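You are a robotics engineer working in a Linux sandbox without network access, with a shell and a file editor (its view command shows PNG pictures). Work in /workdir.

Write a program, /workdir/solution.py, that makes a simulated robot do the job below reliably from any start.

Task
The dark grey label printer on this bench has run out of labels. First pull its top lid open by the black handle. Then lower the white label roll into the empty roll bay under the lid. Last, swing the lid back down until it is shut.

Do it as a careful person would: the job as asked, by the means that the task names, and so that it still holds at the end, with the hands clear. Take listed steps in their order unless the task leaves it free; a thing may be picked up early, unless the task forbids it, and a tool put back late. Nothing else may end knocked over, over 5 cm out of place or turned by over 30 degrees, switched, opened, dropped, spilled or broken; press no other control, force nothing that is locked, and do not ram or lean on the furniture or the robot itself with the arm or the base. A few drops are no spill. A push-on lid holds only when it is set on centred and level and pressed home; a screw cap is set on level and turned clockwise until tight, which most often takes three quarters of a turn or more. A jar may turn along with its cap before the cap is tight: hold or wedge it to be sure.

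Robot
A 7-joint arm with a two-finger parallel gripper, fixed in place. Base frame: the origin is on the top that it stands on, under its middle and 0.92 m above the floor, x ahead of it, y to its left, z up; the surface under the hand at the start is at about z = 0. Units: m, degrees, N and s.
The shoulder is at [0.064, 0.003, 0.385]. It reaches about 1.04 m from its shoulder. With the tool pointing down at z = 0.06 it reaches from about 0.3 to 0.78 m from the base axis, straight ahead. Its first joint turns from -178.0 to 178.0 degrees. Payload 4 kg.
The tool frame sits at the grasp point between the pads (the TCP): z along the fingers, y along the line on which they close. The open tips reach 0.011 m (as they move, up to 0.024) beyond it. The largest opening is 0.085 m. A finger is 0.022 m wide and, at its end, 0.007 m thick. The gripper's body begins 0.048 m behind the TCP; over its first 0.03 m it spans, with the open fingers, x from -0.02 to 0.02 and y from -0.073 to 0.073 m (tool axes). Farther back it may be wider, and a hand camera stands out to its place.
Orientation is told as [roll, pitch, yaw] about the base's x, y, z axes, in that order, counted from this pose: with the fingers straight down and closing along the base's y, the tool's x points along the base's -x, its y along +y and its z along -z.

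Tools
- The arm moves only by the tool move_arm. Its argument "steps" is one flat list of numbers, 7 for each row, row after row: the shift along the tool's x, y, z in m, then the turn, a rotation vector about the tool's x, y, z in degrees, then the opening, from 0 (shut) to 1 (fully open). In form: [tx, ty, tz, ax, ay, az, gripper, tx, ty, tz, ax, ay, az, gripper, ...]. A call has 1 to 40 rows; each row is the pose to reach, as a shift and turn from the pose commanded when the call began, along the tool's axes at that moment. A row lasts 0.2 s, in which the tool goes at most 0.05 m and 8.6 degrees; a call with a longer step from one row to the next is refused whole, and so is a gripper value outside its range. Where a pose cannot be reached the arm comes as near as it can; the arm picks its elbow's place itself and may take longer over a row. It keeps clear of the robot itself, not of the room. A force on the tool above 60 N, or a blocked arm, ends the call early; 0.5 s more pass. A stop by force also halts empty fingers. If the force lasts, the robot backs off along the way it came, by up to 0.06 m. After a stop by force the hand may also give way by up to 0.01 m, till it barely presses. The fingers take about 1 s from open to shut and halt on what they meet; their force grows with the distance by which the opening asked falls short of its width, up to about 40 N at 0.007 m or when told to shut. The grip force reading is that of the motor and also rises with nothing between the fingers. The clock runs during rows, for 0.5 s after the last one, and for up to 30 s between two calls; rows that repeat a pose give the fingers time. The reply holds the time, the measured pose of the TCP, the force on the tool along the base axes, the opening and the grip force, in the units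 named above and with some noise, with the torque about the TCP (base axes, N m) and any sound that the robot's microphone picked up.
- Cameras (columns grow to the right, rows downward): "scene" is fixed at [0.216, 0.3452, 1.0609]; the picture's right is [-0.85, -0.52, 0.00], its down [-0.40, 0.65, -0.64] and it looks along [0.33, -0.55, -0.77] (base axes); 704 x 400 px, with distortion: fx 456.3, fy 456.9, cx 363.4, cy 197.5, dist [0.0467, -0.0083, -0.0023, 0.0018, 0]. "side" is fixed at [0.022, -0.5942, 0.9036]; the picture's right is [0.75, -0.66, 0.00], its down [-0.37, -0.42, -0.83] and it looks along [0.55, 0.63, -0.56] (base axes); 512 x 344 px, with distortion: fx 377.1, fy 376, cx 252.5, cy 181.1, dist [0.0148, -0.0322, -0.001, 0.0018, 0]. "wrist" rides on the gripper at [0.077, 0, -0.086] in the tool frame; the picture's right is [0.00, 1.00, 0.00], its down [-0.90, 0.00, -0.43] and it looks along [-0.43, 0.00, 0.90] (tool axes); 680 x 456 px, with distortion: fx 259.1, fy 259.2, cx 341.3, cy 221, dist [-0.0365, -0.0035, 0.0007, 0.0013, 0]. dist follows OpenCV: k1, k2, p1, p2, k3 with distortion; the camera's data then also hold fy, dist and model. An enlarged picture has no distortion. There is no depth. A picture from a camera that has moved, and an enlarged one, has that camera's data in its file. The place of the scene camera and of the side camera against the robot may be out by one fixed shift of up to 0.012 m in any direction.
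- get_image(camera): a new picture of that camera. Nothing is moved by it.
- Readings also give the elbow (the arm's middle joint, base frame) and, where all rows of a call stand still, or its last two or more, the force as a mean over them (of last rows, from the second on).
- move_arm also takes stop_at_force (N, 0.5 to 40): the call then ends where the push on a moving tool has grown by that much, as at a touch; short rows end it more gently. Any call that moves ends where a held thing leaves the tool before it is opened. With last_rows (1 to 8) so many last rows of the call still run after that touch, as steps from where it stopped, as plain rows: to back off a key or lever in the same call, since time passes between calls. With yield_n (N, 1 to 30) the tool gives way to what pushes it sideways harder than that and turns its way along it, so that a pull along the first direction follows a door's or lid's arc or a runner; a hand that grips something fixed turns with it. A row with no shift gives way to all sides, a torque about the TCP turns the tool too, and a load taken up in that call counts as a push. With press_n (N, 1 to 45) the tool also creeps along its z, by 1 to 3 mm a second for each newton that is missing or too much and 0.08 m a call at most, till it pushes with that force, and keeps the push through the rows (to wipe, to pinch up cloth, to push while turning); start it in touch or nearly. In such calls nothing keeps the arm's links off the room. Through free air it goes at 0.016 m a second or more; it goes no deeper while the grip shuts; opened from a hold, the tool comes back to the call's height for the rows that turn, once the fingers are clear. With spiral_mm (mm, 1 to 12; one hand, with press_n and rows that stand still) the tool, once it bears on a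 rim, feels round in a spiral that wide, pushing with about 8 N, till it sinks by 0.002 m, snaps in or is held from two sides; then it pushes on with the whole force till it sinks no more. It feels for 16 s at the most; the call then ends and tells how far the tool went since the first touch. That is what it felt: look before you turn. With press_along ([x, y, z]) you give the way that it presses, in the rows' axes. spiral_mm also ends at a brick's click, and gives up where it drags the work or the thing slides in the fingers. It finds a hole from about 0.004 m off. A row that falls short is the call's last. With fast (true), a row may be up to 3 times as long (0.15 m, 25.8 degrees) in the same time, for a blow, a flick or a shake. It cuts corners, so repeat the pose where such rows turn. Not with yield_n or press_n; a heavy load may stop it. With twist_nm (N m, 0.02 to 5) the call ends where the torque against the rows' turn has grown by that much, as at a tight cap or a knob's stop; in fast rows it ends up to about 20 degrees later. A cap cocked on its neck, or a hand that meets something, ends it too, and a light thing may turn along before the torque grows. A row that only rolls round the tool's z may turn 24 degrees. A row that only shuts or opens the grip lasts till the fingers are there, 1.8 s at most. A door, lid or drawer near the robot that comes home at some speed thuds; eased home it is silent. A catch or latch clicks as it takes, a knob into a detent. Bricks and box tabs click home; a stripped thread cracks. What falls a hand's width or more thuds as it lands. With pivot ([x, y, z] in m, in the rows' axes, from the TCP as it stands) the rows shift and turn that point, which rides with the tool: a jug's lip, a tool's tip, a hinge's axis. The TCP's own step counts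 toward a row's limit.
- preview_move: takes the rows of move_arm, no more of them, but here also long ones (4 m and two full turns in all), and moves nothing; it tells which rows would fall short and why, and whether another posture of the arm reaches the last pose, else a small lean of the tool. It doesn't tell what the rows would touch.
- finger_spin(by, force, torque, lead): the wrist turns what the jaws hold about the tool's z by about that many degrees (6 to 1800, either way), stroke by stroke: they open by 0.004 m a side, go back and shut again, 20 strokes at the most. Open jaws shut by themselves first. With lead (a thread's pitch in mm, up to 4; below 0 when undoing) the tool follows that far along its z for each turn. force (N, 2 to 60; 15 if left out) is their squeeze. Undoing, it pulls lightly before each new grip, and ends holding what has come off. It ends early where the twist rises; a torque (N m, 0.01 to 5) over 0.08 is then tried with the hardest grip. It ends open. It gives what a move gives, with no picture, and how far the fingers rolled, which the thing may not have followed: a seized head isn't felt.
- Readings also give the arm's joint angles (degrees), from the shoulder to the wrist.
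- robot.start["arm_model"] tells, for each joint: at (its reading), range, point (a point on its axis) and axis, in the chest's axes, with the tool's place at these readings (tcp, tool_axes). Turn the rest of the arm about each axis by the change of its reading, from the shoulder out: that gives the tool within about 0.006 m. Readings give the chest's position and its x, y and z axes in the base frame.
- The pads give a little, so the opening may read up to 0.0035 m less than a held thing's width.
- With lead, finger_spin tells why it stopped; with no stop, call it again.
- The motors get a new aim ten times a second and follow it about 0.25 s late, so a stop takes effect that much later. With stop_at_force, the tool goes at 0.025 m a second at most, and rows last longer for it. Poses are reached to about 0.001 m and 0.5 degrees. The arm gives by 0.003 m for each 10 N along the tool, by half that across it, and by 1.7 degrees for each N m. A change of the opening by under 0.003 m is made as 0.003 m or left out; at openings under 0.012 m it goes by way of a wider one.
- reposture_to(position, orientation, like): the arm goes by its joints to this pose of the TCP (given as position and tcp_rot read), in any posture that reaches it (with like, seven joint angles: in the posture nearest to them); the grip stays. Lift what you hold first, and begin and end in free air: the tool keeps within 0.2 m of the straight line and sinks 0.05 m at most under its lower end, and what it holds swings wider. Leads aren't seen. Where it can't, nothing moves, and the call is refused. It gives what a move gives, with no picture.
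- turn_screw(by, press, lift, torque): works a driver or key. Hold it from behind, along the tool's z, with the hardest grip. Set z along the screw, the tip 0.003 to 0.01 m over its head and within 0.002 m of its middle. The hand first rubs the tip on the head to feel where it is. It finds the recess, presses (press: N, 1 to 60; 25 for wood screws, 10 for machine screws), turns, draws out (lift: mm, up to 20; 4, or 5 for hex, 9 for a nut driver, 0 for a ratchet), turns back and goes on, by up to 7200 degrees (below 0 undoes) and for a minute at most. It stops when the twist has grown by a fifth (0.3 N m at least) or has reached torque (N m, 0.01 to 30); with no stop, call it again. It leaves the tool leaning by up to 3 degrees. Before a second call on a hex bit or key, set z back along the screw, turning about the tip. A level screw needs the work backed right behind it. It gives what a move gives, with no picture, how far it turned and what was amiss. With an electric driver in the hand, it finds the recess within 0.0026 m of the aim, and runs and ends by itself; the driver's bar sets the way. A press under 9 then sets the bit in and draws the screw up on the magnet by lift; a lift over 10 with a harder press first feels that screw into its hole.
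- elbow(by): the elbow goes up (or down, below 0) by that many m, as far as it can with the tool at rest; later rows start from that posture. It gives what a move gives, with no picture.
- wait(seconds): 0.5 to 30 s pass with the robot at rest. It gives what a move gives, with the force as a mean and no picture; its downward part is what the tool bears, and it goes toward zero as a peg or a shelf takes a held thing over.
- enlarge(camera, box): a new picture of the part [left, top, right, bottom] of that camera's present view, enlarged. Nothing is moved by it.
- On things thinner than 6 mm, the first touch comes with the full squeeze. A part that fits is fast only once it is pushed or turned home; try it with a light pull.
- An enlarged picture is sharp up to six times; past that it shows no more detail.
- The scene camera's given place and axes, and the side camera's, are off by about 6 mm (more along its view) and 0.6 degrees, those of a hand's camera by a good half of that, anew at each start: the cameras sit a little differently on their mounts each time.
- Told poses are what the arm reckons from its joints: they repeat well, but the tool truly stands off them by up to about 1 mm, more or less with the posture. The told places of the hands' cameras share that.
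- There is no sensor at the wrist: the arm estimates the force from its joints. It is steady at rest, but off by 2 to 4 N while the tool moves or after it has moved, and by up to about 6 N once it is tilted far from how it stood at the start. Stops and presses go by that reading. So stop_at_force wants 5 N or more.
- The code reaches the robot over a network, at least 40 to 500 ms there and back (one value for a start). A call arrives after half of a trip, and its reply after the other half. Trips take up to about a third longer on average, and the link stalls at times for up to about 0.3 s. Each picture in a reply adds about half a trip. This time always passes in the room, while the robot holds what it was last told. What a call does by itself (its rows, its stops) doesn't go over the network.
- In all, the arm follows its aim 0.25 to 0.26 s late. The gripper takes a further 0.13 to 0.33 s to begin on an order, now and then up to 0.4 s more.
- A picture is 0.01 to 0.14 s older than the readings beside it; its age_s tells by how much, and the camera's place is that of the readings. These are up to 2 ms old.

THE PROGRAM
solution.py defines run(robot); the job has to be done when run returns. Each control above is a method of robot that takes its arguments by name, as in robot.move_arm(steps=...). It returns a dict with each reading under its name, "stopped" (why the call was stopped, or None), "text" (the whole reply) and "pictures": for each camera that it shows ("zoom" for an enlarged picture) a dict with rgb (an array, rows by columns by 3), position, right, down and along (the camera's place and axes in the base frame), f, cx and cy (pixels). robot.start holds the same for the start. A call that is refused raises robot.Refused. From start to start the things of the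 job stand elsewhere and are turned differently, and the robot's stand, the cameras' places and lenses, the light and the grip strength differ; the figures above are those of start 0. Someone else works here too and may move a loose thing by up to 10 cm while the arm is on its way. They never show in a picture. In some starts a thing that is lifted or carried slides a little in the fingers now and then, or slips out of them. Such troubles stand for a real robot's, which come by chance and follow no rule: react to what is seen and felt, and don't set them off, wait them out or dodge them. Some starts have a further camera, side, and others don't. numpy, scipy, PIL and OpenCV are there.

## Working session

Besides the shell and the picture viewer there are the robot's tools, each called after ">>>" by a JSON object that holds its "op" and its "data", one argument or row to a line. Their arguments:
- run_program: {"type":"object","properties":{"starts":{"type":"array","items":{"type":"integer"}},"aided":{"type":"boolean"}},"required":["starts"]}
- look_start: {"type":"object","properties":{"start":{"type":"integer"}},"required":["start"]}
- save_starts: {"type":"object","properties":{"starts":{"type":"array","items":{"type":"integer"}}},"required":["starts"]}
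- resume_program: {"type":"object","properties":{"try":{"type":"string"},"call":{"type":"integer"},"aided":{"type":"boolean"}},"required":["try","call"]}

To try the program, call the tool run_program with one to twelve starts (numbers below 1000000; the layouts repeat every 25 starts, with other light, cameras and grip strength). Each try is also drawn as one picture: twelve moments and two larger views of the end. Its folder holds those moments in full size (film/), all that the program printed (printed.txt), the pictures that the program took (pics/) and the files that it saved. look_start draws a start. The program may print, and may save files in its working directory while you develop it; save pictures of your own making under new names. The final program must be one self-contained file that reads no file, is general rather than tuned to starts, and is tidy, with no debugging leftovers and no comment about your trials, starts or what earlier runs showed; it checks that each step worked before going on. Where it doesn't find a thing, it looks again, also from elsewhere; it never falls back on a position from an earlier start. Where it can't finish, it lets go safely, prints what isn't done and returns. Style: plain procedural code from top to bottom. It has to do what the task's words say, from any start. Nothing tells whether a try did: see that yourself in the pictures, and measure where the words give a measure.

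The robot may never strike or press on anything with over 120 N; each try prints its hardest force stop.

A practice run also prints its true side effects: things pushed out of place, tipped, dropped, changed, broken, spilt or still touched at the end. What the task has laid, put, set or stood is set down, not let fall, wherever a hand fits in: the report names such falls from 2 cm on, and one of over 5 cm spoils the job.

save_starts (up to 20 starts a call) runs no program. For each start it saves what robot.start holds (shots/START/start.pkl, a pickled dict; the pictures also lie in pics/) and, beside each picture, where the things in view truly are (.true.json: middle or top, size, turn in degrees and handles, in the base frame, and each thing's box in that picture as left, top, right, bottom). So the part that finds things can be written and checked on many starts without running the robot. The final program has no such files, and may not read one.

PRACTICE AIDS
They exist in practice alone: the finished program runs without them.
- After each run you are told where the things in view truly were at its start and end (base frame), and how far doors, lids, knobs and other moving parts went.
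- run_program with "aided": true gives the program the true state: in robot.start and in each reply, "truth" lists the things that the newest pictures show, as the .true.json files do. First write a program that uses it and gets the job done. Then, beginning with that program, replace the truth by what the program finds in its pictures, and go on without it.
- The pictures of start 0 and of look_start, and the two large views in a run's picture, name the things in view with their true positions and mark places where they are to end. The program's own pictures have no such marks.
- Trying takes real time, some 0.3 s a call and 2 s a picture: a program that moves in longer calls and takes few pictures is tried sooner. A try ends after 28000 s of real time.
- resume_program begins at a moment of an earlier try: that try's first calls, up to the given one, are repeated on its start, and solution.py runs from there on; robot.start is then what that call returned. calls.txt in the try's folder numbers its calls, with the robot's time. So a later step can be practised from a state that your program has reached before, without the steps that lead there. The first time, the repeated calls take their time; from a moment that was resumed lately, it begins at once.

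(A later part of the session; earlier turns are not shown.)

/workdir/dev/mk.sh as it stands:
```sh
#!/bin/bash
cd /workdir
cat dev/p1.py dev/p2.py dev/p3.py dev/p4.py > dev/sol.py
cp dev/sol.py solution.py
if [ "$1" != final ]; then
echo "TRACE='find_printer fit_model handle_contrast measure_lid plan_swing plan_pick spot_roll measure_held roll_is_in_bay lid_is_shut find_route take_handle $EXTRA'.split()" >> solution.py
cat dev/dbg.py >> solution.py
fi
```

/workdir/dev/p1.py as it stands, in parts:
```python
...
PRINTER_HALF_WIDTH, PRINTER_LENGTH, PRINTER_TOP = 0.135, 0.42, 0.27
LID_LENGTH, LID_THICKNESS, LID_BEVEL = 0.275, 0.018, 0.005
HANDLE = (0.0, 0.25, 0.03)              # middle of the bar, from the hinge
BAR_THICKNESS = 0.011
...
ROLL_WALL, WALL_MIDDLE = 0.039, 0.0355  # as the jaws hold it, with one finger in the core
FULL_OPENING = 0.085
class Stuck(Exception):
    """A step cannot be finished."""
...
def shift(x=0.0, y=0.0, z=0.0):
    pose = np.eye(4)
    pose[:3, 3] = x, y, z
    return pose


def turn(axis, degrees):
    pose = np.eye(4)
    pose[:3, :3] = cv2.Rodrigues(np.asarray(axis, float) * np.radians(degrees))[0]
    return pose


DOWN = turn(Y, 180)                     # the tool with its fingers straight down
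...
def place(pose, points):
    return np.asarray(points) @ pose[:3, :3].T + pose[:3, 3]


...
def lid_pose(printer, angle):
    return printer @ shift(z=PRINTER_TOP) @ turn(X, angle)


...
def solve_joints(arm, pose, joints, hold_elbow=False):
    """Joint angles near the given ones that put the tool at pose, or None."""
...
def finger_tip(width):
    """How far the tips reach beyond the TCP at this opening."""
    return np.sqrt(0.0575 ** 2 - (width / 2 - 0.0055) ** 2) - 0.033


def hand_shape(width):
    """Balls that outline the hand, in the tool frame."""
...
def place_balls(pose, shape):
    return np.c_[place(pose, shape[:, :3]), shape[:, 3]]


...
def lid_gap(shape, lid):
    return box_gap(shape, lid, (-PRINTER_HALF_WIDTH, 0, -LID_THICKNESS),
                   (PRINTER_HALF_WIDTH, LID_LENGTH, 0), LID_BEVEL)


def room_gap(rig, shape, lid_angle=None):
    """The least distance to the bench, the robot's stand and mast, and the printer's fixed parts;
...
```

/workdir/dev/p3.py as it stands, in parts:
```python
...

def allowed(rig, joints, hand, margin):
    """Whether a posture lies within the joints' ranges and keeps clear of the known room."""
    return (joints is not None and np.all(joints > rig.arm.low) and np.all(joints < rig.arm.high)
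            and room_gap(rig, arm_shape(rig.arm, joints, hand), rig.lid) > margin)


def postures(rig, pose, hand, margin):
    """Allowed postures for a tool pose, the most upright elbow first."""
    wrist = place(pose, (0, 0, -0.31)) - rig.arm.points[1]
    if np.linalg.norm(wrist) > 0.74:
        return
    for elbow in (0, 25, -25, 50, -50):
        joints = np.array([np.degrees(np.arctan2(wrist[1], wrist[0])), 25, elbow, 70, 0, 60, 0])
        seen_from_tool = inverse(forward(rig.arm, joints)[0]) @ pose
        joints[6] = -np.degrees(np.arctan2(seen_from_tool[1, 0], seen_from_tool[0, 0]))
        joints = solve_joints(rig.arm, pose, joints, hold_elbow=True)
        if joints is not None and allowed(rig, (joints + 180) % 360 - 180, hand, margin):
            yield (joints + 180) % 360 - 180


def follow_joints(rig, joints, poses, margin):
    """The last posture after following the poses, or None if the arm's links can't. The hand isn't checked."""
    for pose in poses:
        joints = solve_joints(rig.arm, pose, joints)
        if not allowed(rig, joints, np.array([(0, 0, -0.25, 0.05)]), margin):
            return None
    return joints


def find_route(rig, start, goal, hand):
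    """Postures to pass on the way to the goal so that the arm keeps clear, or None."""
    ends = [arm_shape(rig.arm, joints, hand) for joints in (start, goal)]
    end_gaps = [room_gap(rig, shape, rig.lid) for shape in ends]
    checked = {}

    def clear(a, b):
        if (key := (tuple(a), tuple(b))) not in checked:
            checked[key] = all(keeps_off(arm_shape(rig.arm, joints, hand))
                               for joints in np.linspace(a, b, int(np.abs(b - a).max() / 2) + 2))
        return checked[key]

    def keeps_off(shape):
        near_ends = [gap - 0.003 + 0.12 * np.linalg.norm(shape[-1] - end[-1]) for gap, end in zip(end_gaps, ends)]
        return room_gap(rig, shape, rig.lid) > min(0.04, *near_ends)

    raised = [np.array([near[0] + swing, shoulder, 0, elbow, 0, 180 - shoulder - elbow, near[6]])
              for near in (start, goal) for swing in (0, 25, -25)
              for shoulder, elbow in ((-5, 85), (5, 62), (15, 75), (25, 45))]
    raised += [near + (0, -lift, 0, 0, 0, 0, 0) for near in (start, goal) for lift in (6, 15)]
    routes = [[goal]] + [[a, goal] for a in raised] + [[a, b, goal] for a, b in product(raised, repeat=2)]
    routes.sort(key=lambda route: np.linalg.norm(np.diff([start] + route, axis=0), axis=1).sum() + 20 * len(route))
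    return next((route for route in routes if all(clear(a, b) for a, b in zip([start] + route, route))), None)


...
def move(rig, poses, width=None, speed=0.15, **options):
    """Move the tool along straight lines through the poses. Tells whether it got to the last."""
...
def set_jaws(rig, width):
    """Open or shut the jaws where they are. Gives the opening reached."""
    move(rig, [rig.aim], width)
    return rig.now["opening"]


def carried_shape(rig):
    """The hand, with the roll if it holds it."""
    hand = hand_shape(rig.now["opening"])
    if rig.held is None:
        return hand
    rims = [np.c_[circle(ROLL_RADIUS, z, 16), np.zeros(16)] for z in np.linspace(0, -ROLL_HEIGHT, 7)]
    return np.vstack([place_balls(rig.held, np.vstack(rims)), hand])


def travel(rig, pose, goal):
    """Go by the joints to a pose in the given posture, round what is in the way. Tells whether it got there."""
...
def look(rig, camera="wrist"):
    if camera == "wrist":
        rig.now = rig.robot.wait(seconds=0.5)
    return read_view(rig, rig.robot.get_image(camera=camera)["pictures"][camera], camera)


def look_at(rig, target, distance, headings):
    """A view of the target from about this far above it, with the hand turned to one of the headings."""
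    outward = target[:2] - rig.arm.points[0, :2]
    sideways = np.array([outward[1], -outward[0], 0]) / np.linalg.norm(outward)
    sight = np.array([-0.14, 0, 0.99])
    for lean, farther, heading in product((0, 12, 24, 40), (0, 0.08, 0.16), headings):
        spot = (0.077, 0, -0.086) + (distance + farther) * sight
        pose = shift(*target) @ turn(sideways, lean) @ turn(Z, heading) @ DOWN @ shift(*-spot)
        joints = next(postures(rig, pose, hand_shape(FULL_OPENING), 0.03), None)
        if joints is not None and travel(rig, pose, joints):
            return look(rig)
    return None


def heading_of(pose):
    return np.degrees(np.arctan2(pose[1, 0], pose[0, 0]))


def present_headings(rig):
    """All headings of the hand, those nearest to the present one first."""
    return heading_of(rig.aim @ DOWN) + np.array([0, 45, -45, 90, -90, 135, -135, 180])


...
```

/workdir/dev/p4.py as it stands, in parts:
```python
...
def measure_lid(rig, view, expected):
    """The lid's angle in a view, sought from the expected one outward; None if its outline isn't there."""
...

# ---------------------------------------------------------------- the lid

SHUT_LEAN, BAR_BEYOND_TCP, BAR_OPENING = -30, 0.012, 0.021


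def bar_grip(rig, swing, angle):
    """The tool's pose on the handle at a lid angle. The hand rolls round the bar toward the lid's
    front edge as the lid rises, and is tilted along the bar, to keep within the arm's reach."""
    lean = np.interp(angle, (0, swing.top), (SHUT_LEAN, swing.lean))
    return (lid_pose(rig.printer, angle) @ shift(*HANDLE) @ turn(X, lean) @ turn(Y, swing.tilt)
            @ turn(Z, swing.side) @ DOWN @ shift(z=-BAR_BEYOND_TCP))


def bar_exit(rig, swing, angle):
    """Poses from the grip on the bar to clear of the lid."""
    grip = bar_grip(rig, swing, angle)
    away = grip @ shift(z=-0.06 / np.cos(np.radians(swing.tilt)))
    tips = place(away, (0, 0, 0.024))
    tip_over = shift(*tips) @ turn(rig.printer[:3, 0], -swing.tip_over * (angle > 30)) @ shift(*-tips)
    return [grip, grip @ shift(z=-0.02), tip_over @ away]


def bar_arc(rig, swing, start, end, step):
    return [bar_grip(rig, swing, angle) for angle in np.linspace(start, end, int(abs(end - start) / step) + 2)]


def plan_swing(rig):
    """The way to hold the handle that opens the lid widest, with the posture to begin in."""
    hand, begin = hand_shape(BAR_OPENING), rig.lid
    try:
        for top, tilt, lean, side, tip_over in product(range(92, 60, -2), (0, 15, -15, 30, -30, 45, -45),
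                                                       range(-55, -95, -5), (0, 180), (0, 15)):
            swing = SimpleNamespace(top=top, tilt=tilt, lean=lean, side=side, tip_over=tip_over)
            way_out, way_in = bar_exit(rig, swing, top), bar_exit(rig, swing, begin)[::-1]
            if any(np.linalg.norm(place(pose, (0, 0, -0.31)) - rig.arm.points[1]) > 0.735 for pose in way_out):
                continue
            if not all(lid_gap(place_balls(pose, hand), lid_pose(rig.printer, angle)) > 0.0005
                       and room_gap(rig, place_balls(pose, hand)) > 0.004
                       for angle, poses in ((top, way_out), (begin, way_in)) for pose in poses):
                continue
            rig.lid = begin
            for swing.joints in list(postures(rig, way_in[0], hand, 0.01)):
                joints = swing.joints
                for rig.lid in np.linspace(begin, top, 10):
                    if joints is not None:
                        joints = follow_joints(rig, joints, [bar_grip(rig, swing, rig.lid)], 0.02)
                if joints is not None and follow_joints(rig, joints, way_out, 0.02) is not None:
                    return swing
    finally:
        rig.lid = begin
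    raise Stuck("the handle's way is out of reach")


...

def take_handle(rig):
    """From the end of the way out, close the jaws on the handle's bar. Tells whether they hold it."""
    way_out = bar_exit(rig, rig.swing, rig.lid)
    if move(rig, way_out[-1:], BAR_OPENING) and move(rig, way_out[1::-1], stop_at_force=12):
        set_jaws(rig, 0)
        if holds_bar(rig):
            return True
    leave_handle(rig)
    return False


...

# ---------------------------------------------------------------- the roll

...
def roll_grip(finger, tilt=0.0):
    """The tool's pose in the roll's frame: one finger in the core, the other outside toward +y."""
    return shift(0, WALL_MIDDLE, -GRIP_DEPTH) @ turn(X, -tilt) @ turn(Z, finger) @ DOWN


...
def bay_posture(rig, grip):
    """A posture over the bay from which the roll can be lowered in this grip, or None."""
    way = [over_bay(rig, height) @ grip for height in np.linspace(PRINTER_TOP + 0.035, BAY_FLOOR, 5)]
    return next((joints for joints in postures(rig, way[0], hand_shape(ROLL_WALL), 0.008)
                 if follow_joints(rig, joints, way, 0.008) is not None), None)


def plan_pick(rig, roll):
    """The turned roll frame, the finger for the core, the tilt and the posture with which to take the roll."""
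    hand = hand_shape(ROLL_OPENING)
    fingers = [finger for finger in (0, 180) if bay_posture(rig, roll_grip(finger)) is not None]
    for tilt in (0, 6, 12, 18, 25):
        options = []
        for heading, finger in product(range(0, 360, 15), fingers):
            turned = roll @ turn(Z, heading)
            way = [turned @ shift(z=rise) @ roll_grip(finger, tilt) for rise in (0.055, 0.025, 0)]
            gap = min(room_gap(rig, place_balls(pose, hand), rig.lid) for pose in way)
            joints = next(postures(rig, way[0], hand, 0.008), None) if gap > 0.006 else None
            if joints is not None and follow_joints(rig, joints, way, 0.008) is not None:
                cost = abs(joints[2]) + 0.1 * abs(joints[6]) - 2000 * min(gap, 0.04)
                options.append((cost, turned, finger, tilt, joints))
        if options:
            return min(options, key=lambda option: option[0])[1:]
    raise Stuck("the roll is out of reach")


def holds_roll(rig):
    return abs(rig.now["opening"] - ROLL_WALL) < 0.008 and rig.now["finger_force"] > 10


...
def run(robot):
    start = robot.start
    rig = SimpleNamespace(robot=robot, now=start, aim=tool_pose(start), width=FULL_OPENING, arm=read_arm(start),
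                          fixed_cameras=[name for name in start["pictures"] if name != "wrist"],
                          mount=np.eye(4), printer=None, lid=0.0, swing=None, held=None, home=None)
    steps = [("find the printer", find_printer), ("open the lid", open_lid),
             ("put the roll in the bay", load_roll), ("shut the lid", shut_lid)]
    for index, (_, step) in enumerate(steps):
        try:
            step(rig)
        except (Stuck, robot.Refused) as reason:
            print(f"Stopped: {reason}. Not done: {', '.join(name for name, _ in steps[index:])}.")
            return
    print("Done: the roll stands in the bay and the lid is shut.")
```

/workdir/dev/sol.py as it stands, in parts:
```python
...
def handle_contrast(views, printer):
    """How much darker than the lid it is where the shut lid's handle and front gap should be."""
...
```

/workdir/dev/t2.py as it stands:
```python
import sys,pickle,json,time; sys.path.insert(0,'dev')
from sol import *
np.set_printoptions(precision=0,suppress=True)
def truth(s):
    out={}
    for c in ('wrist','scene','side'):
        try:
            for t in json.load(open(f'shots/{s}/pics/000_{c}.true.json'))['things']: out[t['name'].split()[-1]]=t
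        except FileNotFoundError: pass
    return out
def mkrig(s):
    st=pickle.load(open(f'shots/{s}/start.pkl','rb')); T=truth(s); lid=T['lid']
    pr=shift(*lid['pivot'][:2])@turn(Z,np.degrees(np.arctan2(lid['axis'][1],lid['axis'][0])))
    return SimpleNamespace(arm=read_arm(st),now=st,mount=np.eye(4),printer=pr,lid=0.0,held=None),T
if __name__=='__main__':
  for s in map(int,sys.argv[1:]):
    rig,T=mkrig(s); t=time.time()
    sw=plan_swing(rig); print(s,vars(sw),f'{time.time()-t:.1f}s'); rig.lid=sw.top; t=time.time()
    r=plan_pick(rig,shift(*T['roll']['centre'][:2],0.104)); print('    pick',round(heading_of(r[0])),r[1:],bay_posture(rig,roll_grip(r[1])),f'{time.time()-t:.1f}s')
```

```bash
cd /workdir; python3 - <<'E'
s=open('dev/p4.py').read()
a=s.index('# ---------------------------------------------------------------- the lid')
b=s.index('# ---------------------------------------------------------------- the roll')
new='''# ---------------------------------------------------------------- the lid
#
# The jaws take the handle's bar and pull the lid up as far as the arm can hold on. Where that is short
# of upright, one finger is hooked in behind the bar and takes it the rest of the way.
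# A hold is a function that gives the tool's pose for a lid angle.

WIDE_OPEN, OPEN_ENOUGH = 92, 86
BAR_OPENING, BAR_BEYOND_TCP, SHUT_LEAN = 0.021, 0.012, -30


def bar_hold(printer, top, lean, tilt, side):
    """The jaws shut on the bar, tilted along it. The hand rolls round the bar toward the lid's front
    edge as the lid rises, till it has the given lean at the top."""
    return lambda angle: (lid_pose(printer, angle) @ shift(*HANDLE)
                          @ turn(X, np.interp(angle, (0, top), (SHUT_LEAN, lean))) @ turn(Y, tilt)
                          @ turn(Z, side) @ DOWN @ shift(z=-BAR_BEYOND_TCP))


def finger_hold(printer, lean, tilt, side, closing):
    """The open jaws astride the lid's front edge: the far finger's back on the bar,
    or, for closing, its pad on the lid."""
    spot, off, depth = ((0, LID_LENGTH - LID_BEVEL, 0), 0, 0.012) if closing else (HANDLE, 0.0185, 0.005)
    return lambda angle: (lid_pose(printer, angle) @ shift(*spot) @ turn(X, lean - angle) @ turn(Y, tilt)
                          @ shift(0, off + FULL_OPENING / 2, -depth)
                          @ turn(Z, side) @ DOWN @ shift(z=-finger_tip(FULL_OPENING)))


def way_out(rig, pose, tip_over):
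    """Poses from a hold on the lid to clear of it. Tipping the hand over on the way saves reach."""
    away = pose @ shift(z=-0.06)
    tips = place(away, (0, 0, 0.02))
    return [pose, pose @ shift(z=-0.02), shift(*tips) @ turn(rig.printer[:3, 0], -tip_over) @ shift(*-tips) @ away]


def arc(hold, start, end, step):
    return [hold(angle) for angle in np.linspace(start, end, int(abs(end - start) / step) + 2)]


def plan_stroke(rig, hold, start, end, width):
    """How to swing the lid from start to end in this hold, or None if the arm can't."""
    hand = hand_shape(width)
    for tip_over in (0, 15):
        way_in = way_out(rig, hold(start), tip_over * (start > 30))[::-1]
        leaving = way_out(rig, hold(end), tip_over * (end > 30))
        ends = [(start, pose) for pose in way_in] + [(end, pose) for pose in leaving]
        if any(np.linalg.norm(place(pose, (0, 0, -0.31)) - rig.arm.points[1]) > 0.735 for _, pose in ends):
            continue
        if width == BAR_OPENING and any(lid_gap(place_balls(pose, hand), lid_pose(rig.printer, angle)) < 0.0005
                                        or room_gap(rig, place_balls(pose, hand)) < 0.004 for angle, pose in ends):
            continue
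        way = ends[:3] + [(angle, hold(angle)) for angle in np.linspace(start, end, 9)] + ends[3:]
        for joints in postures(rig, way_in[0], hand, 0.008, start):
            if can_follow(rig, joints, way, 0.02):
                return SimpleNamespace(hold=hold, width=width, joints=joints, end=end, tip_over=tip_over)
    return None


def plan_bar_stroke(rig, opening):
    """The stroke with the jaws on the bar that opens the lid widest, or shuts it from widest open."""
    for top, tilt, lean, side in product(range(WIDE_OPEN, 50, -2), (0, 15, -15, 30, -30), range(-55, -85, -5), (0, 180)):
        start, end = (rig.lid, top) if opening else (min(top, rig.lid), 0)
        stroke = plan_stroke(rig, bar_hold(rig.printer, max(start, end), lean, tilt, side), start, end, BAR_OPENING)
        if stroke is not None:
            stroke.start = start
            return stroke
    raise Stuck("the handle's way is out of reach")


def plan_finger_stroke(rig, ends, closing):
    """The stroke with one finger to the first of these angles that is in reach, or None."""
    sides = sorted((0, 180), key=lambda side: (rig.printer @ turn(Z, side))[:3, 0] @ rig.aim[:3, 0])
    for end, side, tilt in product(ends, sides, (0, 15, -15)):
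        for lean in max(end, rig.lid) - np.arange(90, 121 if closing else 111, 5):
            stroke = plan_stroke(rig, finger_hold(rig.printer, lean, tilt, side, closing), rig.lid, end, FULL_OPENING)
            if stroke is not None:
                return stroke
    return None


def lid_way_out(rig, stroke, angle):
    return way_out(rig, stroke.hold(angle), stroke.tip_over * (angle > 30))


def reach_lid(rig, stroke, play):
    """Go to the beginning of a stroke, off by so many degrees. Tells whether the fingers are in place."""
    set_jaws(rig, stroke.width)
    if not travel(rig, lid_way_out(rig, stroke, rig.lid)[-1], stroke.joints):
        return False
    if rig.lid > 30:
        rig.lid = measure_lid(rig, look(rig), rig.lid) or rig.lid
    way = lid_way_out(rig, stroke, rig.lid + play)
    if move(rig, way[-1:]) and move(rig, way[1::-1], stop_at_force=12):
        return True
    move(rig, way[-1:], speed=0.05)
    return False


def leave_lid(rig, stroke, play):
    """Let go of the lid, draw the hand clear, and look how far open the lid stays."""
    set_jaws(rig, stroke.width)
    move(rig, lid_way_out(rig, stroke, rig.lid + play), speed=0.05)
    if rig.lid > 30:
        rig.lid = measure_lid(rig, look(rig), rig.lid) or rig.lid


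def swing_lid(rig, stroke, end, speed):
    """Follow the lid's arc, and note the angle that the hand got to."""
    angles = np.linspace(rig.lid, end, int(abs(end - rig.lid) / 0.25) + 2)
    move(rig, arc(stroke.hold, rig.lid, end, 40 * speed), speed=speed)
    rig.lid = min(angles, key=lambda angle: np.linalg.norm(stroke.hold(angle)[:3, 3] - rig.now["position"]))


def swing_by_bar(rig, stroke):
    if not reach_lid(rig, stroke, 0):
        return
    set_jaws(rig, 0)
    if grips(rig, BAR_THICKNESS, 0.004):
        swing_lid(rig, stroke, max(stroke.end, 5), 0.06)
        if stroke.end == 0 and rig.lid < 7:
            swing_lid(rig, stroke, -0.6, 0.015)
            rig.lid = max(rig.lid, 0.0)
    leave_lid(rig, stroke, 0)


def swing_by_finger(rig, stroke):
    way = np.sign(stroke.end - rig.lid)
    if reach_lid(rig, stroke, -1.2 * way):
        swing_lid(rig, stroke, stroke.end, 0.04)
        leave_lid(rig, stroke, -0.4 * way)


def open_lid(rig):
    for _ in range(5):
        stroke = plan_bar_stroke(rig, True)
        if stroke.end > rig.lid + 6:
            swing_by_bar(rig, stroke)
        elif (stroke := plan_finger_stroke(rig, np.arange(WIDE_OPEN, rig.lid + 3, -2), False)) is not None:
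            swing_by_finger(rig, stroke)
        else:
            break
        if rig.lid >= OPEN_ENOUGH:
            return
    if rig.lid < 70:
        raise Stuck("the lid did not come open")


def lid_is_shut(rig):
    """Whether the handle and the lid's front gap show where they do on a shut lid."""
    view = look_at(rig, place(rig.printer, (0, 0.2, PRINTER_TOP)), 0.3, present_headings(rig))
    return view is not None and handle_contrast([view], rig.printer) > 0.15


def shut_lid(rig):
    for _ in range(6):
        stroke = plan_bar_stroke(rig, False)
        if stroke.start == rig.lid:
            swing_by_bar(rig, stroke)
        elif (stroke := plan_finger_stroke(rig, [stroke.start - 6], True)) is not None:
            swing_by_finger(rig, stroke)
        if rig.lid < 1 and lid_is_shut(rig):
            return
    raise Stuck("the lid did not shut")


'''
s=s[:a]+new+s[b:]
s=s.replace('''def holds_roll(rig):
    return abs(rig.now["opening"] - ROLL_WALL) < 0.008 and rig.now["finger_force"] > 10
''','''def holds_roll(rig):
    return grips(rig, ROLL_WALL, 0.008)
''')
s=s.replace('''postures(rig, way[0], hand_shape(ROLL_WALL), 0.008)
                 if follow_joints(rig, joints, way, 0.008) is not None), None)''','''postures(rig, way[0], hand_shape(ROLL_WALL), 0.008, rig.lid)
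                 if can_follow(rig, joints, [(rig.lid, pose) for pose in way], 0.008)), None)''')
s=s.replace('postures(rig, way[0], hand, 0.008), None)','postures(rig, way[0], hand, 0.008, rig.lid), None)')
s=s.replace('follow_joints(rig, joints, way, 0.008) is not None:','can_follow(rig, joints, [(rig.lid, pose) for pose in way], 0.008):')
s=s.replace('swing=None, ','')
open('dev/p4.py','w').write(s)
s=open('dev/p3.py').read()
s=s.replace('def allowed(rig, joints, hand, margin):','def allowed(rig, joints, hand, margin, lid_angle):').replace('hand), rig.lid) > margin)','hand), lid_angle) > margin)')
s=s.replace('def postures(rig, pose, hand, margin):','def postures(rig, pose, hand, margin, lid_angle):').replace('- 180, hand, margin):','- 180, hand, margin, lid_angle):')
a=s.index('def follow_joints'); b=s.index('def find_route')
s=s[:a]+'''def can_follow(rig, joints, way, margin):
    """Whether the arm's links can follow a list of (lid angle, tool pose) from this posture."""
    for lid_angle, pose in way:
        joints = solve_joints(rig.arm, pose, joints)
        if not allowed(rig, joints, np.array([(0, 0, -0.25, 0.05)]), margin, lid_angle):
            return False
    return True


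'''+s[b:]
s=s.replace('hand_shape(FULL_OPENING), 0.03), None)','hand_shape(FULL_OPENING), 0.03, rig.lid), None)')
s=s.replace('''def carried_shape(rig):''','''def grips(rig, width, within):
    return abs(rig.now["opening"] - width) < within and rig.now["finger_force"] > 10


def carried_shape(rig):''')
open('dev/p3.py','w').write(s)
s=open('dev/t2.py').read()
a=s.index("    sw=plan_swing")
s=s[:a]+'''    D=lambda k: {**{n:(round(float(c.cell_contents))) for n,c in zip(k.hold.__code__.co_freevars,k.hold.__closure__) if n in('lean','tilt','side')},'end':float(k.end),'tip':k.tip_over,'q':k.joints}
    sw=plan_bar_stroke(rig,True); print(s,D(sw)); rig.lid=sw.end; rig.aim=sw.hold(sw.end)
    if rig.lid<86:
        sw=plan_finger_stroke(rig,np.arange(92,rig.lid+3,-2),False); print('    push',D(sw)); rig.lid=sw.end
    r=plan_pick(rig,shift(*T['roll']['centre'][:2],0.104)); print('    pick',round(heading_of(r[0])),r[1:],bay_posture(rig,roll_grip(r[1])))
    sw=plan_bar_stroke(rig,False)
    if sw.start!=rig.lid:
        sw=plan_finger_stroke(rig,[sw.start-6],True); print('    pull',D(sw)); rig.lid=sw.end; sw=plan_bar_stroke(rig,False)
    print('    shut',sw.start,D(sw),f'{time.time()-t:.1f}s')
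'''
open('dev/t2.py','w').write(s)
E
sed -i 's/plan_swing/plan_bar_stroke plan_finger_stroke/; s/take_handle/reach_lid/' dev/mk.sh; dev/mk.sh; python3 dev/t2.py 0 1 2 3 4 5 6 7 8 11 12
```

```text
0 {'lean': -55, 'side': 180, 'tilt': -30, 'end': 92.0, 'tip': 0, 'q': array([ 26.,  26.,   0.,  98.,  52.,  50., -50.])}
    pick 120 (0, 0, array([-16.,  31.,   0., 125.,  -0.,  24., -44.])) [   4.   42.   25.   48.  -16.   93. -166.]
    shut 92 {'lean': -55, 'side': 0, 'tilt': -30, 'end': 0.0, 'tip': 15, 'q': array([ -31.,   42.,   50.,   32.,  -73.,  109., -143.])} 0.4s
1 {'lean': -55, 'side': 180, 'tilt': -30, 'end': 92.0, 'tip': 0, 'q': array([ 75.,  30.,   0.,  91.,  50.,  55., -50.])}
    pick -165 (0, 0, array([-35.,  28.,   0., 135.,   0.,  18.,  50.])) [  60.   48.   50.   43.  -35.   99. -163.]
    shut 92 {'lean': -55, 'side': 180, 'tilt': -30, 'end': 0.0, 'tip': 0, 'q': array([ -0.,  43.,   0.,  30., -48., 102.,  22.])} 0.5s
2 {'lean': -70, 'side': 180, 'tilt': -30, 'end': 88.0, 'tip': 15, 'q': array([ 52.,  12.,   0., 120.,  62.,  33., -48.])}
    pick -135 (0, 0, array([  6.,  28.,   0., 135.,  -0.,  18.,  39.])) [  22.   34.    0.   60.    0.   86. -157.]
    shut 88 {'lean': -70, 'side': 180, 'tilt': -30, 'end': 0.0, 'tip': 15, 'q': array([ -9.,  35.,   0.,  33., -26.,  95.,  47.])} 0.6s
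3 {'lean': -75, 'side': 0, 'tilt': 0, 'end': 70.0, 'tip': 15, 'q': array([ 27.,  -9.,   0., 132., -18.,  30., -59.])}
    push {'lean': -8, 'side': 0, 'tilt': 0, 'end': 92.0, 'tip': 15, 'q': array([ 36.,  10.,   0.,  70.,  -4.,  78., -81.])}
    pick 15 (180, 0, array([17., 59.,  0., 57.,  0., 63., -2.])) [38. 22.  0. 80. -0. 78. 97.]
    pull {'lean': -8, 'side': 0, 'tilt': 0, 'end': 64.0, 'tip': 15, 'q': array([ 38.,  24.,   0.,  47.,  -3.,  87., -83.])}
    shut 64 {'lean': -65, 'side': 0, 'tilt': 0, 'end': 0.0, 'tip': 15, 'q': array([ 38.,  22.,   0.,  49.,  -2.,  93., -83.])} 1.0s
4 {'lean': -70, 'side': 180, 'tilt': -30, 'end': 78.0, 'tip': 15, 'q': array([ 43.,  17.,   0., 112.,  59.,  29., -37.])}
    push {'lean': -13, 'side': 180, 'tilt': -15, 'end': 92.0, 'tip': 15, 'q': array([23., 27.,  0., 50., 19., 78., 26.])}
    pick 165 (0, 0, array([-18.,  40.,   0., 101.,   0.,  38.,   3.])) [  19.   46.    0.   38.    0.   96. -155.]
    pull {'lean': -13, 'side': 180, 'tilt': -15, 'end': 72.0, 'tip': 15, 'q': array([18., 32.,  0., 38., 17., 83., 33.])}
    shut 72 {'lean': -60, 'side': 0, 'tilt': -30, 'end': 0.0, 'tip': 15, 'q': array([   8.,   33.,   25.,   38.,  -36.,   89., -130.])} 1.0s
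5 {'lean': -75, 'side': 0, 'tilt': 0, 'end': 70.0, 'tip': 15, 'q': array([  30.,   -9.,    0.,  132.,   27.,   34., -140.])}
    push {'lean': -8, 'side': 0, 'tilt': 0, 'end': 92.0, 'tip': 15, 'q': array([  15.,    8.,    0.,   72.,    6.,   78., -106.])}
    pick 150 (0, 0, array([-32.,  52.,   0.,  75.,   0.,  53.,   2.])) [  12.   21.    0.   82.    0.   77. -102.]
    pull {'lean': -8, 'side': 0, 'tilt': 0, 'end': 64.0, 'tip': 15, 'q': array([  13.,   22.,    0.,   50.,    5.,   86., -102.])}
    shut 64 {'lean': -65, 'side': 0, 'tilt': 0, 'end': 0.0, 'tip': 15, 'q': array([  13.,   21.,    0.,   51.,    4.,   93., -102.])} 1.6s
6 {'lean': -70, 'side': 0, 'tilt': -30, 'end': 72.0, 'tip': 15, 'q': array([-80.,  -1., -25., 135., -63.,  40., -24.])}
    push {'lean': -13, 'side': 0, 'tilt': 0, 'end': 92.0, 'tip': 0, 'q': array([ -25.,   23.,    0.,   49.,    4.,   96., -109.])}
    pick -30 (180, 12, array([-90.,  79.,   0.,  13.,   6.,  77.,  59.])) [-26.  25.   0.  75.  -0.  80.  71.]
    pull {'lean': -13, 'side': 0, 'tilt': 0, 'end': 66.0, 'tip': 15, 'q': array([ -25.,   22.,    0.,   53.,    9.,   79., -109.])}
    shut 66 {'lean': -75, 'side': 0, 'tilt': 0, 'end': 0.0, 'tip': 0, 'q': array([ -27.,   36.,    0.,   22.,    3.,  113., -106.])} 1.1s
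7 {'lean': -75, 'side': 0, 'tilt': 0, 'end': 70.0, 'tip': 15, 'q': array([ 27.,  -9.,   0., 132., -18.,  30., -59.])}
    push {'lean': -8, 'side': 0, 'tilt': 0, 'end': 92.0, 'tip': 15, 'q': array([ 36.,  10.,   0.,  70.,  -4.,  77., -81.])}
    pick 180 (0, 0, array([-2., 46.,  0., 88., -0., 46.,  2.])) [ 38.  22.   0.  80.  -0.  78. -83.]
    pull {'lean': -8, 'side': 0, 'tilt': 0, 'end': 64.0, 'tip': 15, 'q': array([ 38.,  24.,   0.,  47.,  -3.,  87., -83.])}
    shut 64 {'lean': -65, 'side': 0, 'tilt': 0, 'end': 0.0, 'tip': 15, 'q': array([ 38.,  22.,   0.,  49.,  -2.,  93., -83.])} 1.1s
8 {'lean': -70, 'side': 180, 'tilt': -15, 'end': 92.0, 'tip': 15, 'q': array([ -9.,  49.,   0.,  48.,  33.,  88., -35.])}
    pick 15 (180, 0, array([ 18.,  30.,   0., 128.,   0.,  22.,  -3.])) [-36.  46.   0.  38.   0.  96.  -9.]
    shut 92 {'lean': -65, 'side': 180, 'tilt': -15, 'end': 0.0, 'tip': 15, 'q': array([-68.,  44., -25.,  10.,   4., 114.,   7.])} 0.9s
11 {'lean': -75, 'side': 0, 'tilt': -15, 'end': 66.0, 'tip': 15, 'q': array([ 66.,   1.,   0., 125., -11.,  21., -97.])}
    push {'lean': -18, 'side': 0, 'tilt': 0, 'end': 92.0, 'tip': 15, 'q': array([  73.,   12.,    0.,   75.,   17.,   64., -122.])}
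    pick 120 (0, 6, array([ -8.,  77.,   0.,  16.,  -4.,  82., -52.])) [  65.   34.    0.   61.   -0.   85. -110.]
    pull {'lean': -23, 'side': 0, 'tilt': 0, 'end': 60.0, 'tip': 0, 'q': array([  66.,   38.,    0.,   23.,    8.,   96., -108.])}
    shut 60 {'lean': -70, 'side': 0, 'tilt': 0, 'end': 0.0, 'tip': 15, 'q': array([  69.,   23.,    0.,   52.,   10.,   82., -113.])} 1.5s
12 {'lean': -55, 'side': 180, 'tilt': -30, 'end': 92.0, 'tip': 0, 'q': array([ 72.,  22.,   0., 104.,  53.,  50., -54.])}
    pick 180 (0, 0, array([ -4.,  27.,   0., 135.,   0.,  18.,   4.])) [  50.   37.   25.   58.  -15.   88. -164.]
    shut 92 {'lean': -55, 'side': 180, 'tilt': -30, 'end': 0.0, 'tip': 0, 'q': array([ -7.,  44.,   0.,  28., -49., 108.,  26.])} 0.5s
```

```bash
cd /workdir; ls; ls dev runs; wc -l dev/p*.py solution.py; cat dev/p1.py
```

```text
dev
pics
runs
shots
solution.py
start0
dev:
cam0.py
dbg.py
e1.py
e2.py
e3.py
e4.py
e5.py
e6.py
kin0.py
lib0.py
mk.sh
mont.py
p1.py
p2.py
p3.py
p4.py
sol.py
t1.py
t2.py
t3.py
vis.py

runs:
002_start0
003_start0
004_start0
005_start0
006_start0
007_start0
  197 dev/p1.py
  196 dev/p2.py
  162 dev/p3.py
  358 dev/p4.py
  962 solution.py
 1875 total
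"""Load the label printer: pull the lid open, stand the roll in the bay, shut the lid.

Poses are 4 x 4 matrices in the base frame; units are m, degrees and N.
Printer frame: on the bench under the middle of the hinge, x along the hinge, y to the front.
Roll frame: in the middle of the end face that is gripped, z out of that face.
"""
from itertools import islice, product
from types import SimpleNamespace

import cv2
import numpy as np
from scipy.optimize import least_squares
from scipy.spatial.transform import Rotation

X, Y, Z = np.eye(3)

PRINTER_HALF_WIDTH, PRINTER_LENGTH, PRINTER_TOP = 0.135, 0.42, 0.27
LID_LENGTH, LID_THICKNESS, LID_BEVEL = 0.275, 0.018, 0.005
HANDLE = (0.0, 0.25, 0.03)              # middle of the bar, from the hinge
BAR_THICKNESS = 0.011
BAY_MIDDLE, BAY_FLOOR, BAY_RIM = 0.128, 0.09, 0.25
ROLL_RADIUS, ROLL_HEIGHT, CORE_RADIUS = 0.055, 0.104, 0.022
ROLL_WALL, WALL_MIDDLE = 0.039, 0.0355  # as the jaws hold it, with one finger in the core
FULL_OPENING = 0.085


class Stuck(Exception):
    """A step cannot be finished."""


# ---------------------------------------------------------------- poses

def shift(x=0.0, y=0.0, z=0.0):
    pose = np.eye(4)
    pose[:3, 3] = x, y, z
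    return pose


def turn(axis, degrees):
    pose = np.eye(4)
    pose[:3, :3] = cv2.Rodrigues(np.asarray(axis, float) * np.radians(degrees))[0]
    return pose


DOWN = turn(Y, 180)                     # the tool with its fingers straight down


def inverse(pose):
    return np.linalg.inv(pose)


def place(pose, points):
    return np.asarray(points) @ pose[:3, :3].T + pose[:3, 3]


def as_step(pose):
    """A pose as six numbers: its shift and its rotation vector."""
    return np.r_[pose[:3, 3], Rotation.from_matrix(pose[:3, :3]).as_rotvec(degrees=True)]


def from_step(step):
    return shift(*step[:3]) @ turn(step[3:], 1.0)


def between(start, end, length, angle):
    """Poses along the straight way to end, at most length and angle apart."""
    step = as_step(inverse(start) @ end)
    count = int(max(np.linalg.norm(step[:3]) / length, np.linalg.norm(step[3:]) / angle)) + 1
    return [start @ from_step(step * i / count) for i in range(1, count + 1)]


def tool_pose(reading):
    pose = shift(*reading["position"])
    pose[:3, :3] = Rotation.from_euler("xyz", reading["tcp_rot"], degrees=True).as_matrix()
    return pose @ DOWN


def lid_pose(printer, angle):
    return printer @ shift(z=PRINTER_TOP) @ turn(X, angle)


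def angle_between(a, b):
    return np.degrees(np.arctan2(np.linalg.norm(np.cross(a, b)), a @ b))


# ---------------------------------------------------------------- the arm and its room

def read_arm(start):
    model = start["arm_model"]
    chest = shift(*start["chest position"])
    chest[:3, :3] = np.transpose(start["chest axes"])
    tool = shift(*model["tcp"])
    tool[:3, :3] = Rotation.from_matrix(np.transpose(model["tool_axes"])).as_matrix()
    axes = np.array(model["axis"]) @ chest[:3, :3].T
    low, high = np.transpose(model["range"])
    spare = np.array([8, 5, 8, 8, 8, 3, 8])
    return SimpleNamespace(at=np.array(model["at"]), low=low + spare, high=high - spare,
                           points=place(chest, model["point"]), tool=chest @ tool,
                           axes=axes / np.linalg.norm(axes, axis=1, keepdims=True))


def forward(arm, joints):
    """The tool's pose, and a point on each joint's axis with that axis."""
    chain, points, axes = np.eye(4), [], []
    for point, axis, angle in zip(arm.points, arm.axes, joints - arm.at):
        points.append(place(chain, point))
        axes.append(chain[:3, :3] @ axis)
        link = turn(axis, angle)
        link[:3, 3] = point - link[:3, :3] @ point
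        chain = chain @ link
    return chain @ arm.tool, np.array(points), np.array(axes)


def solve_joints(arm, pose, joints, hold_elbow=False):
    """Joint angles near the given ones that put the tool at pose, or None."""
    for _ in range(30):
        tool, points, axes = forward(arm, joints)
        twist = cv2.Rodrigues(pose[:3, :3] @ tool[:3, :3].T)[0].ravel()
        error = np.r_[pose[:3, 3] - tool[:3, 3], 0.3 * twist]
        if np.linalg.norm(error) < 3e-4:
            return joints
        jacobian = np.vstack([np.cross(axes, tool[:3, 3] - points).T, 0.3 * axes.T])
        if hold_elbow:
            jacobian[:, 2] = 0
        change = np.degrees(jacobian.T @ np.linalg.solve(jacobian @ jacobian.T + 1e-4 * np.eye(6), error))
        joints = joints + change * min(1.0, 25 / np.abs(change).max())
    return None


def balls(start, end, count):
    """A row of balls, each (x, y, z, radius)."""
    return np.linspace(start, end, count)


def finger_tip(width):
    """How far the tips reach beyond the TCP at this opening."""
    return np.sqrt(0.0575 ** 2 - (width / 2 - 0.0055) ** 2) - 0.033


def hand_shape(width):
    """Balls that outline the hand, in the tool frame."""
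    tip, pad = finger_tip(width), width / 2
    parts = [balls((0, 0, -0.125, 0.04), (0, 0, -0.31, 0.05), 9),
             balls((0, -0.025, -0.075, 0.02), (0, 0.025, -0.075, 0.02), 3),
             balls((0.08, -0.01, -0.1, 0.022), (0.08, 0.01, -0.1, 0.022), 2),
             balls((0.06, -0.03, -0.155, 0.022), (0.06, 0.03, -0.155, 0.022), 3),
             balls((-0.045, 0, -0.1, 0.02), (-0.045, 0, -0.115, 0.02), 2)]
    outline = np.array([(0.011, pad, tip, 0), (0.011, pad + 0.007, tip, 0),
                        (0.007, pad + 0.0135, tip - 0.006, 0), (0.0135, pad + 0.032, tip - 0.05, 0),
                        (0.0135, 0.063 + 0.14 * width, -0.072, 0)])
    finger = np.vstack([balls(a, b, n) for a, b, n in zip(outline, outline[1:], (2, 2, 12, 8))])
    return np.vstack(parts + [finger * (x, y, 1, 1) for x, y in product((1, -1), repeat=2)])


def place_balls(pose, shape):
    return np.c_[place(pose, shape[:, :3]), shape[:, 3]]


def arm_shape(arm, joints, hand):
    """Balls that outline the moving part of the robot, in the base frame."""
    tool, points, _ = forward(arm, joints)
    shoulder, elbow, wrist = points[[1, 3, 5]]
    return np.vstack([balls((*shoulder, 0.055), (*elbow, 0.06), 10),
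                      balls((*elbow, 0.06), (*wrist, 0.06), 9), place_balls(tool, hand)])


def box_gap(shape, pose, low, high, bevel=0.0):
    """The least distance from any of the balls to a box."""
    low, high = np.array(low) + bevel, np.array(high) - bevel
    beyond = np.abs(place(inverse(pose), shape[:, :3]) - (low + high) / 2) - (high - low) / 2
    distance = np.linalg.norm(np.maximum(beyond, 0), axis=1) + np.minimum(beyond.max(axis=1), 0)
    return (distance - bevel - shape[:, 3]).min()


def lid_gap(shape, lid):
    return box_gap(shape, lid, (-PRINTER_HALF_WIDTH, 0, -LID_THICKNESS),
                   (PRINTER_HALF_WIDTH, LID_LENGTH, 0), LID_BEVEL)


def room_gap(rig, shape, lid_angle=None):
    """The least distance to the bench, the robot's stand and mast, and the printer's fixed parts;
    with a lid angle, to the lid and its handle too."""
    base, half = np.eye(4), PRINTER_HALF_WIDTH
    gaps = [(shape[:, 2] - shape[:, 3]).min(),
            box_gap(shape, base, (-0.11, -0.13, 0), (0.12, 0.23, 0.11)),
            box_gap(shape, base, (0.01, -0.05, 0), (0.11, 0.05, 0.29)),
            box_gap(shape, base, (-0.085, 0.145, 0), (-0.035, 0.195, 1.0), 0.02)]
    if rig.printer is not None:
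        gaps += [box_gap(shape, rig.printer, (-half, 0, 0), (half, LID_LENGTH, BAY_RIM)),
                 box_gap(shape, rig.printer, (-half, LID_LENGTH, 0), (half, PRINTER_LENGTH, PRINTER_TOP)),
                 box_gap(shape, rig.printer, (-0.09, PRINTER_LENGTH, 0), (0.09, PRINTER_LENGTH + 0.05, 0.19))]
        if lid_angle is not None:
            lid = lid_pose(rig.printer, lid_angle)
            gaps += [lid_gap(shape, lid), box_gap(shape, lid, (-0.056, 0.244, 0), (0.056, 0.256, 0.036))]
    return min(gaps)
```

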